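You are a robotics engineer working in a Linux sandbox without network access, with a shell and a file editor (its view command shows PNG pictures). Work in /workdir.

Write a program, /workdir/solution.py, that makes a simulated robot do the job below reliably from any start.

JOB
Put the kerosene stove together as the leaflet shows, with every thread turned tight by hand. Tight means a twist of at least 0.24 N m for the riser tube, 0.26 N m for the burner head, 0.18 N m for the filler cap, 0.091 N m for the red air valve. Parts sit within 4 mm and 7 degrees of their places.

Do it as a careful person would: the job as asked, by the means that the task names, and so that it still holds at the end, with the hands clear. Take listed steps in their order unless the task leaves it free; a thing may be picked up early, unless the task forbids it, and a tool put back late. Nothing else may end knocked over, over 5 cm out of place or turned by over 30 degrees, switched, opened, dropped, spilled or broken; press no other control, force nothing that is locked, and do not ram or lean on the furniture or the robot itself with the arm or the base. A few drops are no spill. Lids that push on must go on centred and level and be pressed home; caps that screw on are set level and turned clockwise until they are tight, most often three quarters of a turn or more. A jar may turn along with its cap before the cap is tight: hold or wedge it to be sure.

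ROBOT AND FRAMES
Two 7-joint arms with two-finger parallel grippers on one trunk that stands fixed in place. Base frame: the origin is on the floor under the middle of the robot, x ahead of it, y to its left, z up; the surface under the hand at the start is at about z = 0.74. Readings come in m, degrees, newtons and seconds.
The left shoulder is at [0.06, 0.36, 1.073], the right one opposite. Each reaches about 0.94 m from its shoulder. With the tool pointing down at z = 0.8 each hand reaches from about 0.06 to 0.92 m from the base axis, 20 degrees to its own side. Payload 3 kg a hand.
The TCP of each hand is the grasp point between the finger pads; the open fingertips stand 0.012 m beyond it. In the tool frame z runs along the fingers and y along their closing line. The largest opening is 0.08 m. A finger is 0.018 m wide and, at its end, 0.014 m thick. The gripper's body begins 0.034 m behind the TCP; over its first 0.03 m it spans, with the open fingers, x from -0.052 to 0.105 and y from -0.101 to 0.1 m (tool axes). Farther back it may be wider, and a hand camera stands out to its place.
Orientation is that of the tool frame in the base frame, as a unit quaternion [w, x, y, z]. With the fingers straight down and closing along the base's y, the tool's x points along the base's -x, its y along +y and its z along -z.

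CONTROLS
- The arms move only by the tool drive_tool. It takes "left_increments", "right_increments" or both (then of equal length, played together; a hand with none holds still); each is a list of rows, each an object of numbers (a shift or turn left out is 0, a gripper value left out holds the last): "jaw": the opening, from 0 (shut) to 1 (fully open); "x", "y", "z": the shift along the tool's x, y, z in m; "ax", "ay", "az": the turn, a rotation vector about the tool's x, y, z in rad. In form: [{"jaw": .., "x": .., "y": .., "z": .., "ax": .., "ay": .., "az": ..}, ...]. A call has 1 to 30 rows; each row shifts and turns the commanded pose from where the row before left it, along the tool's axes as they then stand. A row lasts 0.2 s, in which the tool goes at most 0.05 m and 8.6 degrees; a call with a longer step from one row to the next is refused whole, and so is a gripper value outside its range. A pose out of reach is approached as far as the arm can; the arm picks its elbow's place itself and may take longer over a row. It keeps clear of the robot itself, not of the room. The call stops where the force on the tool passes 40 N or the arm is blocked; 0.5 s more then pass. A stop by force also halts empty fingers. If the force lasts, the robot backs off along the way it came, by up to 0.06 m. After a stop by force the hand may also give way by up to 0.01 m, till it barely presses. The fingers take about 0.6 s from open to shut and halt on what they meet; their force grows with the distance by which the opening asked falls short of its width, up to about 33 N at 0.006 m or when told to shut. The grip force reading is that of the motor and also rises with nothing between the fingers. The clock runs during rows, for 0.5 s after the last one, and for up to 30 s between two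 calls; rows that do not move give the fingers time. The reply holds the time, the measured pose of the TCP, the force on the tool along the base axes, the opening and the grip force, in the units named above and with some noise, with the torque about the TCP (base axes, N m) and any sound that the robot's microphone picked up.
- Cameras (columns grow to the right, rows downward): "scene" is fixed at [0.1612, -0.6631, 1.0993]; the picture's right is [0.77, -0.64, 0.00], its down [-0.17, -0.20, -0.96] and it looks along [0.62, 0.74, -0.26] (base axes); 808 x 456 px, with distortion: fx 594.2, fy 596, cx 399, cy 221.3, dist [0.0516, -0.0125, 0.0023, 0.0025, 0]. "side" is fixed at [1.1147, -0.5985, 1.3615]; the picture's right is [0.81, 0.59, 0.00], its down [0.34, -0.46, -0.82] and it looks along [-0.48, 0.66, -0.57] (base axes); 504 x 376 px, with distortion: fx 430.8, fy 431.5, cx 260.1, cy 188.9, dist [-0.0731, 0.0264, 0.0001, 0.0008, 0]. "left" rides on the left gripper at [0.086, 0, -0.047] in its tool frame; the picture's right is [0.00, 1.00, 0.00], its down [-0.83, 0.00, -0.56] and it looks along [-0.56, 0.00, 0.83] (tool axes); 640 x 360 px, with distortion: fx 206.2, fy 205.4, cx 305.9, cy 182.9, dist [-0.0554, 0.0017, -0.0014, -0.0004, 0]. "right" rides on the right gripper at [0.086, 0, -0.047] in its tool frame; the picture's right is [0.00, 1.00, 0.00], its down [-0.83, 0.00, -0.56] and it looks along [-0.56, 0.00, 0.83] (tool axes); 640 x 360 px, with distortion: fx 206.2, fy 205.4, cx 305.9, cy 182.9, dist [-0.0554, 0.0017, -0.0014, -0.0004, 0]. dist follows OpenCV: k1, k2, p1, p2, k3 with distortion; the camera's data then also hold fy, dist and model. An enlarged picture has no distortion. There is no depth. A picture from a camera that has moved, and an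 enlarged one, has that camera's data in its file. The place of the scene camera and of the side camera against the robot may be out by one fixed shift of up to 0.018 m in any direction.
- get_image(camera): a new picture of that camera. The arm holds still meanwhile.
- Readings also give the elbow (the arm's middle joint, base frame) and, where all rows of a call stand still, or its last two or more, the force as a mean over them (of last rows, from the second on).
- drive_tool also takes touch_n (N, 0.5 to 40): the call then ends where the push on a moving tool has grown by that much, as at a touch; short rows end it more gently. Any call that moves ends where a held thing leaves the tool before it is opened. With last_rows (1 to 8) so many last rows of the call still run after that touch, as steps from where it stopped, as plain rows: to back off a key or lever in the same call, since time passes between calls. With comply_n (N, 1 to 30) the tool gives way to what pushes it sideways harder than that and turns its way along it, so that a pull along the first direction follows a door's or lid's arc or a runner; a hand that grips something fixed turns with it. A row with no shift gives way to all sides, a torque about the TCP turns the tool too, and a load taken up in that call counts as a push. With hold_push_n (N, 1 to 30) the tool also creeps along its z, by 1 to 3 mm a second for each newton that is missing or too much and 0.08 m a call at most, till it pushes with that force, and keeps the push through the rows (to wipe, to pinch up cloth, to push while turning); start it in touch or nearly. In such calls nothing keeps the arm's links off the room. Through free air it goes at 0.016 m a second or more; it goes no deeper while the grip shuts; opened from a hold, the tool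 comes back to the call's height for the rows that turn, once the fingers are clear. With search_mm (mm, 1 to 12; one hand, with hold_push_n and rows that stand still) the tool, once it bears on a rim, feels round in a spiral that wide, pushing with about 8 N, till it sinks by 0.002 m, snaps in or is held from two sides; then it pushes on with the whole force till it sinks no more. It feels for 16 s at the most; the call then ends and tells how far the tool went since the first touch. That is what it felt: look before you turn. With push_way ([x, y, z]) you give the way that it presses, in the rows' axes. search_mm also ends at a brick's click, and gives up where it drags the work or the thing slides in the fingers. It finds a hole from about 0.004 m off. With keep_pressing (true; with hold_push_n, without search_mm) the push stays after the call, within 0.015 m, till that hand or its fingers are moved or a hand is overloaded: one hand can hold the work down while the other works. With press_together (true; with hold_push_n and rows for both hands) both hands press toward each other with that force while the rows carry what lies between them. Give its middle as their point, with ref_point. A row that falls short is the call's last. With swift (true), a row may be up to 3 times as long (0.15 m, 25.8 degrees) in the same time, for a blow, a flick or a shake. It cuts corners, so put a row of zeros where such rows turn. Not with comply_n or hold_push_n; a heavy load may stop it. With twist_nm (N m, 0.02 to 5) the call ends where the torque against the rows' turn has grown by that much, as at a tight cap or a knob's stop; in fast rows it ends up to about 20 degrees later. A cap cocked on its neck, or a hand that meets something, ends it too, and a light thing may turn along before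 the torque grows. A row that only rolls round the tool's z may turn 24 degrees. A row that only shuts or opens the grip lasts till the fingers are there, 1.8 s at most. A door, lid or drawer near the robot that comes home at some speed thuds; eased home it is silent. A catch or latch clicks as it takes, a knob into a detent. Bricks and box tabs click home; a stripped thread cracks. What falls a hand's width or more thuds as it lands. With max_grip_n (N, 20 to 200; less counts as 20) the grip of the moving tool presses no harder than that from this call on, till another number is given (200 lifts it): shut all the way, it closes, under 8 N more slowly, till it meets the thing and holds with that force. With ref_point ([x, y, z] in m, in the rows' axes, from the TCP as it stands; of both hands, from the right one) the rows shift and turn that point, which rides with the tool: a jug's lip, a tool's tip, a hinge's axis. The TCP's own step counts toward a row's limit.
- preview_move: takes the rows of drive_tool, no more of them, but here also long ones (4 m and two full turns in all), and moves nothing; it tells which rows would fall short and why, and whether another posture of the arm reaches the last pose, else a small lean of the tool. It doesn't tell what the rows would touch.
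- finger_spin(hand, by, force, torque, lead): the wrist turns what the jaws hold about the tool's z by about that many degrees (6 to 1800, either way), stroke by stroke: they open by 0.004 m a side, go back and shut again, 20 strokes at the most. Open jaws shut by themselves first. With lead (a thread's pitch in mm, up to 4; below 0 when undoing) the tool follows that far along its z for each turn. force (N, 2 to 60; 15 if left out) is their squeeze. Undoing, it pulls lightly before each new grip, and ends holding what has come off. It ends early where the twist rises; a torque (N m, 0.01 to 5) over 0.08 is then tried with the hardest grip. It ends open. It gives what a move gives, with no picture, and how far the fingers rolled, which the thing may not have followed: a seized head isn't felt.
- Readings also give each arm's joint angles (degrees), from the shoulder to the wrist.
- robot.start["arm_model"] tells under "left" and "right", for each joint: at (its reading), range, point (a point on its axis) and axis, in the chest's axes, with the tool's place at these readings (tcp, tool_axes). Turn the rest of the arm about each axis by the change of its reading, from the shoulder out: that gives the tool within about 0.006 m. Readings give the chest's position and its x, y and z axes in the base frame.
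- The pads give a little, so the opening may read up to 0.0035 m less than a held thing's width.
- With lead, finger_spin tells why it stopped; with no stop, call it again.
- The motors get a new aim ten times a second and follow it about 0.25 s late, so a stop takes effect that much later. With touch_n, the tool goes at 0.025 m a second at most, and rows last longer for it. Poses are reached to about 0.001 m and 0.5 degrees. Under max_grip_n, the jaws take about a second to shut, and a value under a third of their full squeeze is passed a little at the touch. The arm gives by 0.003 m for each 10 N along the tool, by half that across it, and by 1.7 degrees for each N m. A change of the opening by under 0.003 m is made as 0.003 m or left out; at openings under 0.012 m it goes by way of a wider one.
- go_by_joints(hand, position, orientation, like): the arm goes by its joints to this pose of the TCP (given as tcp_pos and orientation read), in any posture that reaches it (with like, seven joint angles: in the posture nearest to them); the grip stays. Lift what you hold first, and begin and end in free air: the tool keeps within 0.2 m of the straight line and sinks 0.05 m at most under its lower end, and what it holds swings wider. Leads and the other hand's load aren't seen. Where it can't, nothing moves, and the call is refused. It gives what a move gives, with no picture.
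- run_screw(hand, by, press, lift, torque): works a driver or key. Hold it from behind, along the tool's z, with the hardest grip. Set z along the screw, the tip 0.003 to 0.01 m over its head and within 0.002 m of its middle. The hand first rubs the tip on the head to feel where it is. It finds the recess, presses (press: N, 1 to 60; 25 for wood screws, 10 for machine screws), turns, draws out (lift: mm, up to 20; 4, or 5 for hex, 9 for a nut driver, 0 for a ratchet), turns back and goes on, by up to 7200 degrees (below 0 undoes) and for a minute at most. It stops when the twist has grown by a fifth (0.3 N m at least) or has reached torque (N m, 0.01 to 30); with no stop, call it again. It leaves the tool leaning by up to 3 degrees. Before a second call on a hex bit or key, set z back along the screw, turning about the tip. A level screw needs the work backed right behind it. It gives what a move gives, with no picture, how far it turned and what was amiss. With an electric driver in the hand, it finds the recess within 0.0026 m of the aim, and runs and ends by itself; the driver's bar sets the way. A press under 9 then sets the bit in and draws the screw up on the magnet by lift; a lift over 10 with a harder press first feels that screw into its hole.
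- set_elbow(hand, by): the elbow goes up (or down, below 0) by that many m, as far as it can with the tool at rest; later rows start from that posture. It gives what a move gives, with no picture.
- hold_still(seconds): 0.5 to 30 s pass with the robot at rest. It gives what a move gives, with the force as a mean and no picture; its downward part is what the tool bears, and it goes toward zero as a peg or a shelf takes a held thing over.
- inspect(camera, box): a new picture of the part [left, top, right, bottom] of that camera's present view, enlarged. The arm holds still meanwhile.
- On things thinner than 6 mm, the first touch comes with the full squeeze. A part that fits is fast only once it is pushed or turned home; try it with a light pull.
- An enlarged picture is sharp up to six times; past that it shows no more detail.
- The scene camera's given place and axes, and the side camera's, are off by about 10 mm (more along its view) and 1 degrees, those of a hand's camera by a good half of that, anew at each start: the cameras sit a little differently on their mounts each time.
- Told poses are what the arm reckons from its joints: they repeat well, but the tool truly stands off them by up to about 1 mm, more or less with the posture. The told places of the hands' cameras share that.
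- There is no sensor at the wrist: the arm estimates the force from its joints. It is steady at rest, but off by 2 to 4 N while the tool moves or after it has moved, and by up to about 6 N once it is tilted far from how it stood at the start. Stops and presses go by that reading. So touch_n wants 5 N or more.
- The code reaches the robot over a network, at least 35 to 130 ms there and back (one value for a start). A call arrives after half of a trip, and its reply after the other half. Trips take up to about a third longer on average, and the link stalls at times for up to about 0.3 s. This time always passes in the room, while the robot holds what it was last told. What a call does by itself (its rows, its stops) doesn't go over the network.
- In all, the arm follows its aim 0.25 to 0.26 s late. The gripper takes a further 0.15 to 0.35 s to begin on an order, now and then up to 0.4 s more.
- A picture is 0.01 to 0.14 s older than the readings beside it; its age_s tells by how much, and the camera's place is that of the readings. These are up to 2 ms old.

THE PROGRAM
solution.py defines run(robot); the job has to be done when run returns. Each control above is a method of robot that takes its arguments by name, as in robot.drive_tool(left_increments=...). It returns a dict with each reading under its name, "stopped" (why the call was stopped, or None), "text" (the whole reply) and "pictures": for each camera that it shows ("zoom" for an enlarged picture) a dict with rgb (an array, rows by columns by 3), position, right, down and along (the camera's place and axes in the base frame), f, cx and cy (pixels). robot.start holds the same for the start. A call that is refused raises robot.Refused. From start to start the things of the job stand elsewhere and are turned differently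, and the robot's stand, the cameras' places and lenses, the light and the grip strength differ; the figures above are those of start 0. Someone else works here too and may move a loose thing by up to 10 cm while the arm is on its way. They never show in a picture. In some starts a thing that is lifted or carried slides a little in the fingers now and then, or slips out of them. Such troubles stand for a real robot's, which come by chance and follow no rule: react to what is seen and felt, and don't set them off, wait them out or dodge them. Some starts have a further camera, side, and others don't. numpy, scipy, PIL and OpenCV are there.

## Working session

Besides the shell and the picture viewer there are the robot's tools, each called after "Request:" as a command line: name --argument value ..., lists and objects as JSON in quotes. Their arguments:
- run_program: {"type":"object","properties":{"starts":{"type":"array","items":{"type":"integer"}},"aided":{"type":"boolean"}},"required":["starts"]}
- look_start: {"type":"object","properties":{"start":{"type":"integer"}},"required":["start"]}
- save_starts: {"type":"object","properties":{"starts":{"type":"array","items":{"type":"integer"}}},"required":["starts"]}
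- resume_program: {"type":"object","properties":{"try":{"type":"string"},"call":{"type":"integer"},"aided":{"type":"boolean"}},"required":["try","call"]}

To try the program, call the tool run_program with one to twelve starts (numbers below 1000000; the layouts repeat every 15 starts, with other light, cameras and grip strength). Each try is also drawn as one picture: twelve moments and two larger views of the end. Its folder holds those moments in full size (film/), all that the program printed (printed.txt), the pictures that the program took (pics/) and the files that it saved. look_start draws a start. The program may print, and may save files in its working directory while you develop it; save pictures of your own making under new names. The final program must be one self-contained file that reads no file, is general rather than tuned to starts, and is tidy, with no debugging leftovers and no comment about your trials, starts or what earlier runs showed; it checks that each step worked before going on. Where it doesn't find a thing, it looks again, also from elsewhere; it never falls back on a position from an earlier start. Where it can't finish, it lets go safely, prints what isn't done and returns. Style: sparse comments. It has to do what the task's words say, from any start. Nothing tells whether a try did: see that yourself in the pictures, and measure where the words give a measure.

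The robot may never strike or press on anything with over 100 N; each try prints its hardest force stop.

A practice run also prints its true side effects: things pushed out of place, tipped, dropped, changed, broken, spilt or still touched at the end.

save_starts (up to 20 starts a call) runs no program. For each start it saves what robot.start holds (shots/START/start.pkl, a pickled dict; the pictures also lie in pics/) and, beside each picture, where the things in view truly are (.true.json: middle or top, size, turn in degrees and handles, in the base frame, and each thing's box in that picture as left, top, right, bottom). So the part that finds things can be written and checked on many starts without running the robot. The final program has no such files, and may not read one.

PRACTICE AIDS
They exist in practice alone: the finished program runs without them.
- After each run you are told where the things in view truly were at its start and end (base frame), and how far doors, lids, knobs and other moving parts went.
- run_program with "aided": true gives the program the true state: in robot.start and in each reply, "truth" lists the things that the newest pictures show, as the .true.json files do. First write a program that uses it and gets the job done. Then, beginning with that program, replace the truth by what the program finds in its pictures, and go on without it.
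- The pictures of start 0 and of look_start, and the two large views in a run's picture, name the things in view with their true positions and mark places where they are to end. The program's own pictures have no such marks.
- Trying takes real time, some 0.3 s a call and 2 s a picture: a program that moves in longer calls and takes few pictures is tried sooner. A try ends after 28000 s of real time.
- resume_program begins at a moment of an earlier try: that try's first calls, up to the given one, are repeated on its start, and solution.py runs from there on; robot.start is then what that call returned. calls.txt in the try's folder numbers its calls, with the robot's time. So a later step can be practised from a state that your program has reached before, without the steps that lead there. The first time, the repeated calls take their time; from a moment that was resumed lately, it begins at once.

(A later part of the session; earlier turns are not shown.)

```bash
cd /workdir && cat src/f_arm.py src/g_world.py
```

```text
# ---------------------------------------------------------------- driving one arm

FULL_OPENING = 0.08


class Mishap(Exception):
    """A step did not go as planned and has to be thought out again."""


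def rows_to(start, goal, length, turn=7 * DEG, about=np.zeros(3)):
    """Rows from start to goal. The point `about` (tool frame) goes straight."""
    w = rotvec(start[:3, :3].T @ goal[:3, :3])
    count = int(max((norm(apply(goal - start, about)) + norm(np.cross(w, about))) / length, norm(w) / turn)) + 1
    path = between(start, goal, count, about)
    return [dict(zip(('x', 'y', 'z', 'ax', 'ay', 'az'), map(float, [*(inv(p) @ q)[:3, 3], *w / count])))
            for p, q in zip(path, path[1:])]


def pause(count):
    return [{'x': 0.0}] * count


class Arm:
    def __init__(self, robot, readings, side):
        self.robot, self.readings, self.side = robot, readings, side
        chest = pose(readings['chest position'], np.array(readings['chest axes']).T)
        self.chain = Chain(readings['arm_model'][side], chest)
        self.lens = readings['pictures'][side]
        self.mount, self.still = MOUNT, False
        self.table_tone = np.array([4.6, -0.29, -0.03])
        self.offset = np.zeros(3)  # from the told place of the tool to the one that its pictures give

    def call(self, control, **arguments):
        try:
            reply = getattr(self.robot, control)(**arguments)
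        except self.robot.Refused as refusal:
            raise Mishap(f'{control} was refused: {refusal}') from None
        self.readings.update(reply)
        self.still = control in ('get_image', 'inspect')
        return reply

    def read(self, name):
        return np.array(self.readings[f'{self.side}_{name}'], float)

    @property
    def T(self):
        return pose(self.read('tcp_pos') + self.offset, Rotation.from_quat(np.roll(self.read('orientation'), -1)).as_matrix())

    @property
    def q(self):
        return self.read('joint angles') * DEG

    @property
    def opening(self):
        return float(self.read('opening'))

    def drive(self, rows, **options):
        """Plays the rows; returns why they were stopped, if they were."""
        for k in range(0, len(rows), 30):
            stopped = self.call('drive_tool', **{f'{self.side}_increments': rows[k:k + 30]}, **options)['stopped']
            if stopped:
                return stopped
        return None

    def move(self, goal, length=0.03, turn=7 * DEG, about=np.zeros(3), wait=0, **options):
        return self.drive(rows_to(self.T, goal, length, turn, about) + pause(wait), **options)

    def rest(self):
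        if not self.still:
            self.drive(pause(3))

    def settle(self, goal, tolerance=0.3 * MM, about=np.zeros(3)):
        """Corrects the pose until the point `about` is where it should be."""
        for _ in range(4):
            if norm(apply(self.T, about) - apply(goal, about)) < tolerance and norm(rotvec(self.T[:3, :3].T @ goal[:3, :3])) < DEG:
                break
            self.move(goal, 0.01, about=about, wait=2)

    def go(self, goal, q):
        quaternion = np.roll(Rotation.from_matrix(goal[:3, :3]).as_quat(), 1)
        try:
            return self.call('go_by_joints', hand=self.side, position=(goal[:3, 3] - self.offset).tolist(),
                             orientation=quaternion.tolist(), like=(q / DEG).tolist())['stopped']
        except Mishap as refusal:
            dbg('REFUSED', refusal)  #D
            way = self.chain.forward(np.linspace(self.q, q, 5))[0]
            return self.drive([row for a, b in zip(way, way[1:]) for row in rows_to(a, b, 0.03)])

    def jaw(self, opening, **options):
        self.drive([{'jaw': float(np.clip(opening / FULL_OPENING, 0, 1))}], **options)

    def picture(self, points=None, margin=0.0):
        """The whole view, or the part of it round the points."""
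        if points is None:
            return self.view(self.call('get_image', camera=self.side)['pictures'][self.side])
        whole = View(self.lens, self.mount)
        whole.T = self.T @ self.mount
        pixels = np.clip(whole.project(points), 0, whole.size)
        span = np.ptp(pixels, axis=0) + 2 * margin / whole.pixel_size(np.mean(points, 0))
        size = whole.size * np.clip((span / whole.size).max(), 1 / 6, 1)
        corner = np.clip((pixels.min(0) + pixels.max(0) - size) / 2, 0, whole.size - size)
        box = [*map(float, corner), *map(float, corner + size)]
        return self.view(self.call('inspect', camera=self.side, box=box)['pictures']['zoom'])

    def view(self, picture):
        view = View(picture, self.mount)
        self.offset = view.tool[:3, 3] - self.read('tcp_pos')
        view.blinds = [(hand_in_view(round(self.opening, 4)), view.tool)]
        if 'dist' in picture and np.any(picture['dist']):
            teal = (view.tones[..., 1] < -0.16) & (np.abs(view.tones[..., 2] + 0.03) < 0.15)
            if teal.mean() > 0.08:
                self.table_tone = np.median(view.tones[teal], 0)
        view.table_tone = self.table_tone
        return view

    def calibrate(self):
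        """Finds how the camera sits on the hand, from pictures of the fingers."""
        for opening, reach, sides in ((0.04, 12 * MM, [0]), (FULL_OPENING, 2 * MM, [-1, 1])):
            self.jaw(opening)
            self.drive(pause(2))
            model = fingers(opening)
            views = [self.picture(apply(self.T, model.cloud[model.cloud[:, 1] * s >= 0]), reach + 2 * MM) for s in sides]
            for view in views:
                view.T, view.blinds = self.mount, []
            F, quality = locate(views, model, [EYE], np.array([1, 1, 2]) * reach, [reach] * 3 + [1.2 * DEG] * 3,
                                axes=MOUNT[:3, :3], tries=5)
            self.mount = inv(F) @ self.mount
        return quality > 0.33


# ---------------------------------------------------------------- what is on the table

class Thing:
    """`grips`: the stretches of its axis where the pads may hold it, as (from, to, width) in mm and, for a thing
    that is not round, the turn of the grip in degrees and its x and y."""

    def __init__(self, name, model, *grips, topples=True):
        self.name, self.model, self.grips = name, model, grips
        self.rests = sorted(model.rests, key=lambda T: -T[2, 2]) if topples else [EYE]
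        self.local = None  # its pose in the room or, where it has one, on its base
        self.base = None
        self.certainty = 0.0
        self.failures = collections.Counter()  # by hand and kind of grasp

    @property
    def T(self):
        if self.base is None:
            return self.local
        return None if self.base.T is None else self.base.T @ self.local

    @T.setter
    def T(self, T):
        self.local = T if self.base is None else inv(self.base.T) @ T

    @property
    def fitted(self):
        return self.base is not None and self.base.model is TANK

    def attach(self, base):
        T, self.base = self.T, base
        self.T = T

    def doubts(self, arm, grasps):
        return np.array([0.6 * self.failures[arm.side, g.kind] for g in grasps])

    def rolled(self, poses):
        """The valve rolls on its hub until a wing dips to the table. Its pose is kept as if the wings were level."""
        rolls = (0, -8, 8, -16, 16) if self.model is VALVE else (0,)
        return [T @ spin(a * DEG) for T in poses for a in rolls]

    def at_rest(self, T):
        """The pose with the roll taken out that a lying thing may have about its axis."""
        if abs(T[2, 2]) > 0.5:
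            return T
        return T @ spin(wrap(heading(T[2, :2]) - np.pi / 2, np.pi))

    @property
    def middle(self):
        return apply(self.T, self.model.centre)

    @property
    def upright(self):
        return self.T[2, 2] > np.cos(12 * DEG)


class World:
    def __init__(self):
        self.tank = Thing('tank', TANK, *((78.8, 88.8, 28, a, 0, 0) for a in range(0, 180, 15)), topples=False)
        self.strainer = Thing('strainer', STRAINER, (14, 23, 21))
        self.filler_cap = Thing('filler cap', FILLER_CAP, (0, 22.5, 32.7))
        self.valve = Thing('air valve', VALVE, (0, 9, 11.6, 0, 0, 0), (8.8, 13, 27.7, 90, 0, 0))
        self.plunger = Thing('plunger', PLUNGER, (52.2, 61.8, 18.9), (32, 40.1, 24))
        self.riser = Thing('riser tube', RISER, (0.7, 26.2, 25.8))
        self.cup = Thing('spirit cup', SPIRIT_CUP, (0, 12, 50.2))
        self.burner = Thing('burner head', BURNER, (33, 42.5, 47.1), (30, 33, 58.2), (44, 48.5, 31))
        self.inner_cap = Thing('inner flame cap', INNER_CAP, (0, 13.6, 21))
        self.outer_cap = Thing('outer flame cap', OUTER_CAP, (0, 25.4, 39.4))
        self.guard = Thing('wind guard', WIND_GUARD, (0, 33.3, 57.4))
        self.guard.rests = self.guard.rests[:2]  # it looks the same upside down
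        self.legs = [Thing(f'leg {k + 1}', LEG, (70, 146, 9.2)) for k in range(3)]
        self.ring = Thing('pan ring', PAN_RING, *((0, 9.6, 18.8, a, 0, 69.1) for a in range(30, 390, 60)))
        self.block = Thing('block', BLOCK, *((6, 26.5, 60, 0, x, 0) for x in (35, 60, 85, 110)), topples=False)
        self.leaflet = Thing('leaflet', LEAFLET, topples=False)
        self.things = [self.leaflet, self.block, self.tank, self.strainer, self.filler_cap, self.valve, self.plunger, self.riser,
                       self.cup, self.burner, self.inner_cap, self.outer_cap, self.guard, *self.legs, self.ring]
        for leg, slot in zip(self.legs, SLOTS):
            leg.base, leg.local = self.block, slot
        self.top = np.zeros((0, 2))  # outline of the table's top, as far as it has been seen
        self.leaflet_views, self.leaflet_votes = [], 0.0

    def known(self, *skip):
        return [t for t in self.things if t.T is not None and t not in skip]

    def missing(self):
        return [t for t in self.things if t.local is None]

    def solids(self, *skip):
        return [(t.model, t.T) for t in self.known(*skip)]

    def cloud(self, *skip):
        return np.concatenate([np.zeros((0, 3))] + [apply(T, model.cloud) for model, T in self.solids(*skip)])

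    def group(self, *things):
        """The things with all that stands on them."""
        return [t for t in self.things if t in things or t.base in things]

    def inset(self, points):
        """How far the points are inside the table's edges."""
        planes = ConvexHull(self.top).equations
        return -(np.asarray(points)[..., :2] @ planes[:, :2].T + planes[:, 2]).max(-1)

    def forget(self, thing):
        thing.base = thing.local = None

    def table_in(self, view):
        """Masks of a whole picture: the bare table, and all within its outline."""
        table = view.likeness('table') > 0.25
        _, labels, stats, _ = cv2.connectedComponentsWithStats(cv2.erode(np.uint8(table), np.ones((3, 3), np.uint8)))
        sure = np.isin(labels, 1 + np.flatnonzero(stats[1:, cv2.CC_STAT_AREA] > 2500))
        if not sure.any():
            return table, sure
        rim = cv2.convexHull(np.int32(np.argwhere(sure)[:, ::-1]))[:, 0]
        seen = view.on_level(rim, TABLE)[:, :2]
        self.top = np.r_[self.top, seen[norm(seen - view.eye[:2]) < 0.7]]
        return table, cv2.fillConvexPoly(np.zeros(table.shape, np.uint8), rim, 1) > 0

    def find_leaflet(self, view):
        """Adds the picture to the evidence for where the leaflet leans: paper on the board, table at its foot."""
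        table, area = self.table_in(view)
        free = ~grown(covered(view, view.blinds), 3)
        paper = (view.likeness('paper') * area - 1.5 * table) * free
        board = np.array([(s * 0.19, y, s * 0.265) for s in (0.02, 0.06, 0.12, 0.2, 0.3, 0.45) for y in np.linspace(-0.2, 0.2, 11)])
        foot = board[:11] * EY - 0.008 * EX
        places, yaws = grid([0.12, 0.4, 0], 0.01) + [1.0, 0, TABLE], np.arange(-33, 34, 3) * DEG
        self.leaflet_views.append(view)
        self.leaflet_votes += np.array([lookup(view, paper, apply(spin(a), board) + places[:, None]).sum(1)
                                        + 2 * lookup(view, table * free, apply(spin(a), foot) + places[:, None]).sum(1) for a in yaws])
        a, p = np.unravel_index(self.leaflet_votes.argmax(), self.leaflet_votes.shape)
        if self.leaflet_votes[a, p] > 28:
            slack = [0.01, 0.01, 1e-4, 1e-4, 1e-4, 0.04]
            self.leaflet.T = refine(self.leaflet_views, LEAFLET, pose(places[p]) @ spin(yaws[a]), slack, widths=(4, 3, 2, 1.3))[0]
        dbg('leaflet', self.leaflet_votes[a, p], places[p], yaws[a] / DEG, self.leaflet.T is not None and (self.leaflet.T[:3, 3] / MM, heading(self.leaflet.T[:3, 0]) / DEG))  #D

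    def blobs(self, view):
        """Patches of a whole picture that are neither table nor a known thing, largest first."""
        table, area = self.table_in(view)
        strange = area & ~table & ~grown(covered(view, self.solids() + view.blinds, 2), 4)
        count, labels = cv2.connectedComponents(cv2.morphologyEx(np.uint8(strange), cv2.MORPH_OPEN, np.ones((3, 3), np.uint8)))
        out = []
        for k in range(1, count):
            points = view.on_level(np.argwhere(labels == k)[:, ::-1], TABLE + 0.01)
            middle = np.median(points, 0)
            size = len(points) * view.pixel_size(middle) ** 2
            if size > 70 * MM ** 2 and norm(middle - view.eye) < 0.62:
                out.append((size, points))
        return [points for _, points in sorted(out, key=lambda b: -b[0])]

    def recognise(self, view, blob, things):
        """Which of the things the blob is: a list of (certainty, thing, pose), best first."""
        others = self.solids()
        known = covered(view, others + view.blinds, 4) > 0
        near = np.zeros(known.shape, np.uint8)
        for pixel in np.round(view.project(blob[::len(blob) // 3000 + 1])).astype(int):
            cv2.circle(near, tuple(map(int, pixel)), int(5 * MM / view.pixel_size(blob.mean(0))) + 2, 1, -1)
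        odd = (1 - view.likeness('table')) * near * ~known
        gains = {p: view.likeness(p) * odd for p in PAINTS}
        total = max(odd.sum(), 1.0)
        rough = [(*match, thing) for thing in things if max(gains[s.paint].sum() for s in thing.model.solids) > 0.15 * total
                 for match in (self.match_colours(view, blob, thing.model, rest, gains, known) for rest in thing.rests)]
        rough.sort(key=lambda r: -r[0])
        out = []
        for gain, guesses, thing in rough[:6]:
            if gain > max(0.45 * rough[0][0], 0):
                reach, tilt = max(4 * MM, 0.07 * thing.model.radius), (0.05 if thing is self.tank else 0.015)
                slack = [reach, reach, 1.5 * MM, tilt, tilt, 0.15]
                T, edges = locate([view], thing.model, thing.rolled(guesses), [reach, reach, 0], slack, others)
                share, colours = colour_fit(view, thing.model, T, others)
                points, _, area = sample(view, thing.model, T)
                explains = min(lookup(view, odd, points).sum() * area / total, 1.0)
                if edges > 0.25 and colours > 0.4 and share > 0.45:
                    out.append((edges + 0.5 * colours + 0.7 * explains + 0.06 * (T[2, 2] > 0.9), thing, thing.at_rest(T)))
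        return sorted(out, key=lambda r: -r[0])

    @staticmethod
    def match_colours(view, blob, model, rest, gains, known):
        """Slides the model over the blob at all turns. Returns the best gain and the poses that come near it."""
        period = 2 * np.pi if abs(rest[2, 2]) < 0.99 else 2 * np.pi / model.folds if model.folds else 0
        rest = shifted(rest, -apply(rest, model.centre) * [1, 1, 0])
        spread = view.on_level(view.project(blob), TABLE + apply(rest, model.centre)[2])
        low, high = np.percentile(spread, [1, 99], axis=0)
        step = max(model.radius / 3.5, norm(high - low) / 25)
        found = []
        for yaw in np.arange(0, period, 12 * DEG) if period else [0.0]:
            T = pose([*(low + high)[:2] / 2, TABLE]) @ spin(yaw) @ rest
            points, paints, area = sample(view, model, T, 120)
            best, gain = np.zeros(3), 0.0
            for shifts in grid([*((high - low)[:2] / 2 + step), 0], step), grid([step, step, 0], step / 3.01):
                moved = points + (best + shifts)[:, None]
                scores = sum(lookup(view, gains[p], moved[:, paints == p]).sum(1) for p in set(paints))
                scores = area * (scores - 0.35 * (~lookup(view, known, moved, True)).sum(1))
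                best, gain = best + shifts[scores.argmax()], scores.max()
            found.append((gain, shifted(T, best)))
        best = max(gain for gain, _ in found)
        finer = np.arange(-5, 6, 2) * DEG if model.radius > 0.06 and period else [0.0]
        return best, [turned(T, EZ * a, apply(T, model.centre)) for gain, T in found if gain >= best - 0.2 * abs(best) for a in finer]

    def learn(self, view, blob):
        """Names the blob if it can. A better match takes a name over from a worse one."""
        loose = [t for t in self.things[1:] if not t.base and (t.T is None or t not in (self.tank, self.block, *self.legs))]
        for certainty, thing, T in self.recognise(view, blob, loose)[:1]:
            if certainty > (1.15 if thing.T is None else thing.certainty):
                thing.T, thing.certainty = T, certainty
                return thing
        return None
```

```bash
cd /workdir && cat src/h_plan.py
```

```text
# ---------------------------------------------------------------- choosing grasps and ways

TURNS = np.arange(24) * 15 * DEG
PAD_MIDDLE, PAD_HALF = 3.2 * MM, 7.8 * MM
STAND_OFF = 0.07
BERTHS = np.array([1, 2.5, 4.5, 9, 16, 26]) * MM
HAND = ((slice(0, 6), 4 * MM, 0), (slice(6, 11), 10 * MM, 2), (slice(11, 13), 14 * MM, 3))  # boxes, spacing of points, berth
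MARGINS = np.concatenate([[BERTHS[berth]] * (boxes.stop - boxes.start) for boxes, _, berth in HAND])

Grasp = collections.namedtuple('Grasp', 'cost G width pitch kind')
Transfer = collections.namedtuple('Transfer', 'cost arm grasp source goal pick place', defaults=[None] * 6)
NO_TRANSFER = Transfer(np.inf)


def ajar(width):
    return min(width + 12 * MM, FULL_OPENING)


def backing(T):
    """The way in which the open hand comes to a pose and leaves it."""
    return unit(EZ - T[..., :3, 2])


def over_table(tools, opening):
    """How far the hand is above the table, beyond its margins."""
    boxes, up = hand_boxes(opening), tools[..., 2, :3]
    lowest = up @ boxes.mean(2).T - np.abs(up) @ np.ptp(boxes, axis=2).T / 2
    return tools[..., 2, 3] - TABLE + (lowest - MARGINS).min(-1)


@functools.lru_cache(32)
def hand_points(opening):
    return [np.concatenate([block('grey', *box).cloud(step) for box in hand_boxes(opening)[boxes] / MM]) for boxes, step, _ in HAND]


class Relief:
    """Height maps of the table with what is on it, widened by each of the berths."""
    CELL, CORNER, SHAPE = 2 * MM, (0.3, -0.9), (500, 900)

    def __init__(self, cloud):
        heights = np.full(self.SHAPE, TABLE, np.float32)
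        np.maximum.at(heights.reshape(-1), self.cells(*cloud.T[:2]), cloud[:, 2].astype(np.float32))
        heights = cv2.morphologyEx(heights, cv2.MORPH_CLOSE, np.ones((7, 7), np.uint8))
        self.maps = [cv2.dilate(heights, disc(round(b / self.CELL))).ravel() + np.float32(b) for b in BERTHS]

    def cells(self, x, y):
        i, j = (np.clip(((v - c) / self.CELL).astype(np.int32), 0, n - 1) for v, c, n in zip((x, y), self.CORNER, self.SHAPE))
        return i * self.SHAPE[1] + j

    def gaps(self, poses, points, berths):
        """For each berth and pose, the least height of the points over the map."""
        x, y, z = np.float32(poses[:, :3]).transpose(1, 0, 2) @ np.float32(np.c_[points, np.ones(len(points))].T)
        cells = self.cells(x, y)
        return np.array([(z - self.maps[b][cells]).min(1) for b in berths])

    def hand_gap(self, tools, opening, berth=0):
        return np.min([self.gaps(tools, points, [max(least, berth)])[0]
                       for points, (*_, least) in zip(hand_points(round(opening, 3)), HAND)], 0)

    def crowding(self, tools, opening):
        """A cost for how near the hand is to things; infinite where it touches."""
        cost = np.zeros(len(tools))
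        for points, (*_, least) in zip(hand_points(round(opening, 3)), HAND):
            gaps = self.gaps(tools, points, range(least, least + 3))
            cost += np.where(gaps[0] < 0, np.inf, [0.3, 0.12] @ np.clip(-gaps[1:] / (3 * MM), 0, 1))
        return cost

    def forearm_gap(self, points):
        return (points[..., 2] - self.maps[4][self.cells(points[..., 0], points[..., 1])]).min(-1)


@functools.lru_cache(None)
def grasps(model, grips):
    """Ways to hold a thing, best first. G is the tool's pose in the thing's frame."""
    out = []
    for rank, (low, high, width, *place) in enumerate(grips):
        frame = spin(place[0] * DEG) @ pose([place[1] * MM, place[2] * MM, 0]) if place else EYE
        cloud = apply(inv(frame), model.cloud)
        boxes = hand_boxes(width * MM + 1.6 * MM) + np.r_[[0.5 * MM] * 6, MARGINS[6:]][:, None, None] * [-1, 1]
        line = np.linspace(low, high, int(high - low) * 2) * MM
        most = {TANK: 10, BLOCK: 30, PAN_RING: 40}.get(model, 180)
        for pitch, e, h in itertools.product(np.arange(-most, most + 1, 10) * DEG, np.array([0, 3, -3, 5, -5, 7, -7, 8.6, -8.6]) * MM,
                                             np.arange(high + 8, max(low - 4, high - 32), -1.5) * MM):
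            if e and not 25 * DEG < abs(pitch) < 155 * DEG:
                continue
            G = pose([e, 0, h], aimed(0, pitch))
            reach = np.abs((line[:, None] * EZ - G[:3, 3]) @ G[:3, :3]).max(1)
            length = (reach < PAD_HALF).sum() * 0.5
            G = G @ lift(-PAD_MIDDLE)
            if length < min(4, 0.7 * (high - low)):
                continue
            x, y, z = apply(inv(G), cloud).T
            if not any(((x > x0) & (x < x1) & (y > y0) & (y < y1) & (z > z0) & (z < z1)).any() for (x0, x1), (y0, y1), (z0, z1) in boxes):
                cost = (4 / length + 0.5 * (reach.min() / PAD_HALF) ** 2 + abs(pitch) + 25 * abs(e) + 0.3 * rank * (not place)
                        + 3 * abs(h - high * MM))
                out += [Grasp(cost, frame @ spin(a) @ G, width * MM, pitch, (rank, a, pitch)) for a in (0, np.pi)[:1 + bool(place)]]
    return sorted(out, key=lambda g: g.cost)


class Site:
    """Poses of a thing, to be taken from or put at. `way`: the direction in which it leaves them."""

    def __init__(self, poses, relief, way=EZ, costs=0.0):
        self.poses, self.relief, self.way = np.array(poses), relief, way
        self.costs = costs + np.zeros(len(poses))
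        self.rated = {}

    def off_table(self, some):
        """For each grasp and pose, whether the hand points down and clears the table."""
        tools, widths = self.poses @ np.array([g.G for g in some])[:, None], np.array([g.width for g in some])
        out = tools[..., 2, 2] < -0.45
        for width in set(widths):
            out[widths == width] &= over_table(tools[widths == width], ajar(width)) > 0.7 * MM
        return out

    def rate(self, arm, some):
        """For each grasp and pose, the cost of the arm's holding the thing there, and its posture."""
        new = [g for g in some if (arm, id(g)) not in self.rated]
        if new:
            tools = self.poses @ np.array([g.G for g in new])[:, None]
            costs = np.where(self.off_table(new) & arm.chain.may_reach(tools), self.costs, np.inf)
            for g, T, cost in zip(new, tools, costs):
                k = np.flatnonzero(np.isfinite(cost))
                cost[k] += self.relief.crowding(T[k], ajar(g.width))
                for ways in (backing(T), np.tile(self.way, (len(T), 1)))[:1 + (self.way[2] < 0.99)]:
                    for back in (0.025, STAND_OFF):
                        k = np.flatnonzero(np.isfinite(cost))
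                        cost[k[self.relief.hand_gap(shifted(T[k], back * ways[k]), ajar(g.width)) < 0]] = np.inf
            q, free = np.zeros((*costs.shape, 7)), np.isfinite(costs)
            if free.any():
                q[free], ok = arm.chain.solve(tools[free])
                ok &= arm.chain.follow(shifted(tools[free], 0.04 * self.way), q[free], 8)[1]
                ok &= self.relief.forearm_gap(arm.chain.forearm(q[free])) > 0
                costs[free] += np.where(ok, 0.5 * arm.chain.strain(q[free]), np.inf)
            self.rated.update({(arm, id(g)): rating for g, rating in zip(new, zip(costs, q))})
        return [np.array(column) for column in zip(*(self.rated[arm, id(g)] for g in some))]


def spun(thing, T):
    """The poses in which a thing looks just as it does in T."""
    if thing.model.folds:
        return [T]
    return [T @ spin(heading(T[2, :2]) * (abs(T[2, 2]) < 0.95) + a) for a in TURNS]


def shortlist(thing, *sites):
    """Of each kind of grasp that clears the table at the sites, the best one and the shallowest one."""
    kinds, some = collections.defaultdict(list), grasps(thing.model, thing.grips)
    for site in sites:
        some = list(itertools.compress(some, site.off_table(some).any(1))) if some else []
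    for g in some:
        kinds[g.kind].append(g)
    depth = lambda g: g.G[:3, 3] @ g.G[:3, 2] + 4 * MM * g.cost
    return list({id(g): g for kind in kinds.values() for g in (kind[0], min(kind, key=depth))}.values())


def transfers(arms, thing, source, goal=None):
    """For each of the source's poses, the cheapest way to take the thing from there to the goal; NO_TRANSFER if none."""
    best, listed = [NO_TRANSFER] * len(source.poses), shortlist(thing, source, goal or source)
    for arm in arms if listed else ():
        some = list(itertools.compress(listed, np.isfinite(source.rate(arm, listed)[0]).any(1)))
        if some:
            (picks, q_pick), (places, q_place) = source.rate(arm, some), (goal or source).rate(arm, some)
            costs = picks + ([g.cost for g in some] + places.min(1) + thing.doubts(arm, some))[:, None]
            for i, k in enumerate(costs.argmin(0)):
                j = places[k].argmin()
                if costs[k, i] < best[i].cost:
                    best[i] = Transfer(costs[k, i], arm, some[k], source.poses[i], (goal or source).poses[j], q_pick[k, i], q_place[k, j])
    return best


def cheapest(options):
    """The option of the least cost, or None."""
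    return min((o for o in options if o and np.isfinite(o.cost)), key=lambda o: o.cost, default=None)


def room_for(transfer):
    """Points that the hand and the forearm pass in taking a thing."""
    T = transfer.source @ transfer.grasp.G
    points = np.concatenate([apply(T, np.concatenate(hand_points(ajar(transfer.grasp.width)))),
                             transfer.arm.chain.forearm(transfer.pick[None])[0]])
    return underside(np.concatenate([points + backing(T) * back for back in (0, 0.025, STAND_OFF)]))


def underside(points):
    points = points[points[:, 2].argsort()]
    return points[np.unique(np.round(points[:, :2] / (7 * MM)), axis=0, return_index=True)[1]]


def resting(thing, rest, spot, tilt=0.0):
    """Poses in which the thing stands at the spot, or from which it drops into that rest; in pairs that look alike."""
    poses = [rot(EX * tilt) @ rest[:3, :3] @ rot(EZ * (a + (not thing.model.folds) * np.pi / 2)) for a in (0, np.pi)]
    poses = [pose(-R @ thing.model.centre * [1, 1, 0] - EZ * (thing.model.cloud @ R[2]).min(), R) for R in poses]
    return [pose(spot) @ spin(a) @ T for a in TURNS for T in poses]


def way_gaps(arm, a, b, relief, load, berth):
    """The least gap at each point of the way from posture a to b. `load`: points of what the hand holds."""
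    count = int(np.abs((b - a) * [1, 1, 1, 1, 0.5, 0.5, 0.25]).max() / (0.6 * DEG)) + 2
    q = np.linspace(a, b, count)
    tools = arm.chain.forward(q)[0]
    return np.min([relief.hand_gap(tools, arm.opening, berth), relief.gaps(tools, load, [berth])[0],
                   relief.forearm_gap(arm.chain.forearm(q))], 0)


def raised(arm, q, level):
    T = arm.chain.forward(q[None])[0][0]
    inward = unit((arm.chain.shoulder - T[:3, 3]) * [1, 1, 0])
    goals = np.array([shifted(T, EZ * (level - T[2, 3]) + inward * d) for d in (0, 0.02, 0.05, 0.09)])
    found, ok = arm.chain.follow(goals, np.tile(q, (len(goals), 1)))
    return found[ok.argmax()] if ok.any() else q


def route(arm, q, relief, load):
    """Postures that lead to q: up, across and down, no higher than need be."""
    level = arm.chain.forward(np.array([arm.q, q]))[0][:, 2, 3].max()
    for rise in (0, 0.025, 0.05, 0.08, 0.12, 0.17, 0.23, 0.3):
        a, b = (raised(arm, end, level + rise) for end in (arm.q, q))
        legs = (way_gaps(arm, end, top, relief, load, 0) for end, top in ((arm.q, a), (q, b)))
        if way_gaps(arm, a, b, relief, load, 4).min() > 0 and all(g.min() > min(g[0] - 2 * MM, 0) for g in legs):
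            return [a, b, q]
    raise Mishap('there is no free way for the arm')
```

```bash
cd /workdir && cat src/i_cell.py
```

```text
# ---------------------------------------------------------------- looking, taking and carrying

LOOKOUTS = [  # hand, place of the tool, yaw and pitch in degrees
    ('left', (0.70, 0.40, 1.09), 0, -10), ('left', (0.68, 0.13, 1.09), 0, -10),
    ('right', (0.68, -0.13, 1.09), 0, -10), ('right', (0.70, -0.40, 1.09), 0, -10),
    ('right', (0.80, -0.28, 1.06), 90, -10), ('right', (0.74, -0.06, 1.07), 180, -20), ('right', (0.58, -0.25, 1.0), 0, -10),
    ('right', (0.72, -0.55, 1.04), 0, 0), ('right', (0.72, -0.05, 1.06), 60, 0),
    ('left', (0.80, 0.28, 1.06), -90, -10), ('left', (0.74, 0.06, 1.07), 180, -20), ('left', (0.58, 0.25, 1.0), 0, -10),
    ('left', (0.72, 0.58, 1.04), 0, 0), ('left', (0.72, 0.05, 1.06), -60, 0),
]


class Cell:
    """Both arms and the table. One arm works at a time, the other one waits beside the robot."""

    def __init__(self, robot):
        self.world = World()
        readings = dict(robot.start)
        self.arms = {side: Arm(robot, readings, side) for side in ('left', 'right')}
        self.out = set(self.arms.values())
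        self.arm = self.arms['left']
        self.held = None  # the thing in the working hand
        self.grasp, self.grip, self.width = None, EYE, 0.0  # the planned grasp, the thing's pose in the tool, the opening

    def use(self, arm):
        for other in self.out - {arm}:
            self.arm = other
            self.park()
        self.arm = arm
        self.out.add(arm)

    def park(self):
        goal = pose([0.36, 0.55 * np.sign(self.arm.chain.shoulder[1]), 1.08], aimed(0))
        self.travel(self.arm.chain.solve([goal])[0][0])
        self.out.discard(self.arm)

    def travel(self, q):
        arm = self.arm
        load = apply(self.grip, self.held.model.cloud) if self.held else np.zeros((1, 3))
        for stop in route(arm, q, Relief(self.world.cloud(self.held)), load):
            start = arm.q
            count = int(np.ceil(np.abs((stop - start) * [1, 1, 1, 1, 1, 1, 0.25]).max() / (40 * DEG) - 0.005))
            postures = np.linspace(start, stop, count + 1)[1:]
            for posture, T in zip(postures, arm.chain.forward(postures)[0]):
                self.check(arm.go(T, posture))

    def reach(self, goal, near):
        """Travels to the pose or, at the end of the arm's reach, nearly there; in a posture like `near`."""
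        inward = unit((self.arm.chain.shoulder - goal[:3, 3]) * [1, 1, 0])
        q, ok = self.arm.chain.follow(np.array([shifted(goal, inward * d * MM) for d in (0, 4, 8, 15)]), np.tile(near, (4, 1)))
        if not ok.any():
            raise Mishap('a pose is out of reach')
        self.travel(q[ok.argmax()])

    def check(self, stopped):
        if self.held and self.arm.opening < self.width - 4 * MM:
            lost, self.held = self.held, None
            self.world.forget(lost)
            raise Mishap(f'the {lost.name} slipped out of the fingers')
        if stopped:
            raise Mishap(f'the arm was stopped: {stopped}')

    def move(self, goal, length=0.03, **options):
        self.check(self.arm.move(goal, length, **options))

    def picture(self, points=None, margin=0.0):
        self.arm.rest()
        view = self.arm.picture(points, margin)
        self.check(None)
        if self.held:
            self.held.T = view.tool @ self.grip
        return view

    def portrait(self, thing, margin=6 * MM):
        return self.picture(apply(thing.T, thing.model.corners), margin)

    def glance(self):
        """Takes a whole picture, forgets what is no longer where it was and names what is new."""
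        world, view = self.world, self.picture()
        if world.leaflet.T is None or len(world.leaflet_views) < 4:
            world.find_leaflet(view)
        table = 1 - grown(view.likeness('table') < 0.3, 1)
        for thing in world.known(self.held, world.leaflet, *world.legs):
            if not thing.base and norm(thing.middle - view.eye) < 0.42:
                points = sample(view, thing.model, thing.T, 100)[0]
                seen = view.inside(view.project(points)) & ~hidden(points, view.eye, world.solids(thing) + view.blinds)
                bare = 0.75 if thing.model.radius < 0.05 else 0.25
                if seen.sum() > max(0.5 * len(seen), 10) and lookup(view, table, points[seen]).mean() > bare:
                    dbg('gone', thing.name, view=(view, [(thing.model, thing.T)], []))  #D
                    world.forget(thing)
        tried = []
        while world.missing() and len(tried) < 25:
            blob = next((b for b in world.blobs(view) if all(norm(b.mean(0) - p) > 6 * MM for p in tried)), None)
            if blob is None:
                break
            tried.append(blob.mean(0))
            thing = world.learn(self.picture(blob, 0.015 + 0.15 * norm(np.ptp(blob, axis=0))), blob)
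            dbg('blob', blob.mean(0)[:2] / MM, len(blob), thing and (thing.name, round(thing.certainty, 2), thing.middle / MM, round(np.arccos(thing.T[2, 2]) / DEG)))  #D
        return view

    def survey(self, wanted, at_least=0):
        """Looks at the table from one place after another until the wanted things are found."""
        lookouts = LOOKOUTS if at_least else sorted(LOOKOUTS, key=lambda lookout: lookout[0] != self.arm.side)
        for k, (side, place, yaw, pitch) in enumerate(lookouts):
            if k >= at_least and all(t.T is not None for t in wanted):
                return
            arm = self.arms[side]
            q, ok = arm.chain.solve([pose(place, aimed(yaw * DEG, pitch * DEG))])
            if ok[0] and (arm is self.arm or not self.held):
                self.use(arm)
                self.travel(q[0])
                if not self.held and arm.opening < 0.07:
                    arm.jaw(FULL_OPENING)
                self.glance()
        for thing in wanted:
            if thing.T is None:
                raise Mishap(f'the {thing.name} is not to be seen')

    def measure(self, thing, view):
        """Fits a thing that stands by itself to a close picture. False if it is not there."""
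        others, model = self.world.solids(thing), thing.model
        tilt = 0.02 if thing in (self.world.tank, *self.world.legs) else 0.004 if thing.upright else 0.015
        guesses = [turned(thing.T, EZ * a * DEG, thing.middle) for a in ((0, -3, 3) if model.folds or not thing.upright else (0,))]
        T, edges = locate([view], model, thing.rolled(guesses), [7 * MM, 7 * MM, 0], [6 * MM, 6 * MM, 1 * MM, tilt, tilt, 0.1], others)
        colours = colour_fit(view, model, T, others)[1]
        dbg('measure', thing.name, round(edges, 2), round(colours, 2), (apply(T, model.centre) - thing.middle) / MM, T[:3, 3] / MM, view=(view, [(model, T)], others))  #D
        if edges < 0.22 or colours < 0.3:
            return False
        thing.T = T if model.folds and abs(T[2, 2]) > 0.5 else spun_like(T, thing.T)
        return True

    def look_again(self, thing):
        if not self.measure(thing, self.portrait(thing, 10 * MM)):
            self.world.forget(thing.base or thing)
            raise Mishap(f'the {thing.name} is not where it should be')

    def take(self, thing, transfer):
        """Looks at the thing from close by and grips it."""
        arm, grasp, world = transfer.arm, transfer.grasp, self.world
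        dbg('take', thing.name, arm.side, round(transfer.cost, 2), 'pitch', round(grasp.pitch / DEG), grasp.G[:3, 3] / MM, 'lean', round(np.arccos(-(transfer.source @ grasp.G)[2, 2]) / DEG), round(np.arccos(-(transfer.goal @ grasp.G)[2, 2]) / DEG), 'goal', transfer.goal[:3, 3] / MM, round(np.arccos(transfer.goal[2, 2]) / DEG))  #D
        self.use(arm)
        thing.T = transfer.source
        goal = thing.T @ grasp.G
        self.reach(shifted(goal, backing(goal) * STAND_OFF), transfer.pick)
        arm.jaw(ajar(grasp.width))
        before = {t: t.middle for t in world.known()}
        self.glance()
        if thing.T is None or any(t.T is not None and norm(t.middle - p) > 0.012 for t, p in before.items()):
            raise Mishap('something on the table has moved')
        self.look_again(thing)
        goal = thing.T @ grasp.G
        thing.failures[arm.side, grasp.kind] += 1
        self.close_on(thing, grasp, shifted(goal, EZ * max(-over_table(goal, arm.opening), 0)))
        thing.failures[arm.side, grasp.kind] -= 1
        thing.attach(None)
        self.held, self.grasp, self.width = thing, grasp, arm.opening
        self.grip = inv(arm.T) @ thing.T
        self.grip = shifted(self.grip, -EY * (self.grip @ grasp.G @ lift(PAD_MIDDLE))[1, 3])

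    def close_on(self, thing, grasp, goal):
        arm, near = self.arm, shifted(goal, backing(goal) * 0.028)
        self.move(near, 0.02)
        arm.settle(near, 0.8 * MM)
        arm.move(goal, 4 * MM, touch_n=7)
        dbg('at grasp', (arm.T - goal)[:3, 3] / MM, arm.read('ft_force'))  #D
        if norm((arm.T - goal)[:3, 3]) > 3 * MM:
            arm.move(shifted(goal, backing(goal) * STAND_OFF))
            raise Mishap(f'the fingers met something beside the {thing.name}')
        arm.settle(goal, 0.6 * MM)
        if thing.model is VALVE and over_table(goal, arm.opening) < 4 * MM:
            self.feel_table()
        arm.jaw(0)
        dbg('gripped', round(arm.opening / MM, 1), round(grasp.width / MM, 1), arm.read('grip_force'), arm.read('ft_force'))  #D
        if not -4 * MM < arm.opening - grasp.width < 2.5 * MM:
            self.let_go(grasp.width)
            raise Mishap(f'the grip on the {thing.name} failed')

    def feel_table(self):
        """Brings the fingertips down to just over the table."""
        arm = self.arm
        arm.move(shifted(arm.T, -EZ * (over_table(arm.T, arm.opening) + 4.5 * MM)), 0.5 * MM, touch_n=5)
        arm.drive(pause(2))
        dbg('table', round(over_table(arm.T, arm.opening) / MM + 1, 1), arm.read('ft_force'))  #D

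    def let_go(self, width, way=None):
        arm = self.arm
        if self.held:
            self.held.T, self.held = arm.T @ self.grip, None
        arm.jaw(min(width + 4 * MM, FULL_OPENING))
        arm.jaw(ajar(width))
        arm.move(shifted(arm.T, (backing(arm.T) if way is None else way) * STAND_OFF), 0.015)

    def measure_grip(self):
        """Fits the held thing to a picture: it may have slid in the fingers."""
        thing, model = self.held, self.held.model
        thing.T = self.arm.T @ self.grip
        views = [self.portrait(thing, 8 * MM)]
        if model is LEG:
            views.append(self.picture(apply(thing.T, [0 * EZ, 0.02 * EZ]), 0.015))
        others, tool = self.world.solids(thing), views[0].tool
        slack, pads = [2 * MM, 0.5 * MM, 2 * MM, 0.01, 0.03, 0.01], apply(tool, EZ * PAD_MIDDLE)
        T, edges = locate(views, model, thing.rolled([thing.T]), [2 * MM, 0, 2 * MM], slack, others, tool[:3, :3])
        swung = [turned(thing.T, tool[:3, 1] * a, pads) for a in np.arange(-8, 9) * min(4 * DEG, 2.5 * MM / model.radius)]
        far, far_edges = locate(views, model, thing.rolled(swung), [9 * MM, 0, 9 * MM], slack, others, tool[:3, :3])
        near_edges = edges  #D
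        if far_edges > edges + 0.06:
            T, edges = far, far_edges
        T = spun_like(T, thing.T) if model is VALVE else T
        grip = inv(tool) @ T
        dbg('in hand', thing.name, round(near_edges, 2), round(far_edges, 2), (grip - self.grip)[:3, 3] / MM, rotvec(grip[:3, :3] @ self.grip[:3, :3].T) / DEG, view=(views[0], [(model, T)], others))  #D
        if edges < 0.2:
            raise Mishap(f'the {thing.name} is not to be made out in the hand')
        thing.T, self.grip = T, grip

    def set_down(self, goal, near):
        """Carries the held thing to a pose on the table and leaves it there."""
        arm, thing = self.arm, self.held
        self.reach(shifted(goal @ inv(self.grip), EZ * 0.03), near)
        with contextlib.suppress(Mishap):
            self.measure_grip()
        self.check(None)
        goal = goal @ inv(self.grip)
        lowest = min(apply(goal @ self.grip, thing.model.cloud)[:, 2].min() - TABLE, over_table(goal, ajar(self.width)))
        self.move(shifted(goal, EZ * (5 * MM - lowest)), 0.01)
        arm.move(shifted(goal, EZ * (-1.5 * MM - lowest)), 1.5 * MM, touch_n=5)
        dbg('set down', round((arm.T - goal)[2, 3] / MM + lowest / MM, 1), arm.read('ft_force'))  #D
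        self.let_go(self.grasp.width)
        rest = min(thing.rests, key=lambda T: abs(np.arccos(T[2, 2]) - np.arccos(thing.T[2, 2])))
        up = unit(thing.T[2, :3] * [1, 1, 0] if abs(rest[2, 2]) < 0.99 else EX) * norm(rest[2, :2]) + EZ * rest[2, 2]
        T = turned(thing.T, swing(thing.T[:3, :3] @ up, EZ), thing.T[:3, 3])
        thing.T = pose([*T[:2, 3], TABLE + rest[2, 3]], T[:3, :3])
        self.look_again(thing)

    def drag(self, thing, transfer):
        """Moves the tank or the block just over the table's top."""
        arm, clearance = transfer.arm, (3 if thing is self.world.tank else 1) * MM
        self.take(thing, transfer)
        sunk = TABLE - apply(thing.T, thing.model.cloud)[:, 2].min()
        try:
            for up in [shifted(arm.T, EZ * (clearance + sunk))] * 3:
                self.move(up, 2 * MM, wait=2)
            dbg('lifted', sunk / MM, (arm.T - up)[2, 3] / MM, arm.read('ft_force'))  #D
            goal = transfer.goal @ inv(self.grip)
            self.move(shifted(goal, EZ * clearance), 5 * MM, turn=2 * DEG, touch_n=18)
            dbg('dragged', (arm.T - goal)[:3, 3] / MM, arm.read('ft_force'))  #D
        finally:
            if self.held:
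                arm.move(shifted(arm.T, -EZ * (clearance + 3 * MM)), 1.5 * MM, touch_n=12)
                self.let_go(transfer.grasp.width)
        thing.T = levelled(thing.T)
        self.look_again(thing)
```

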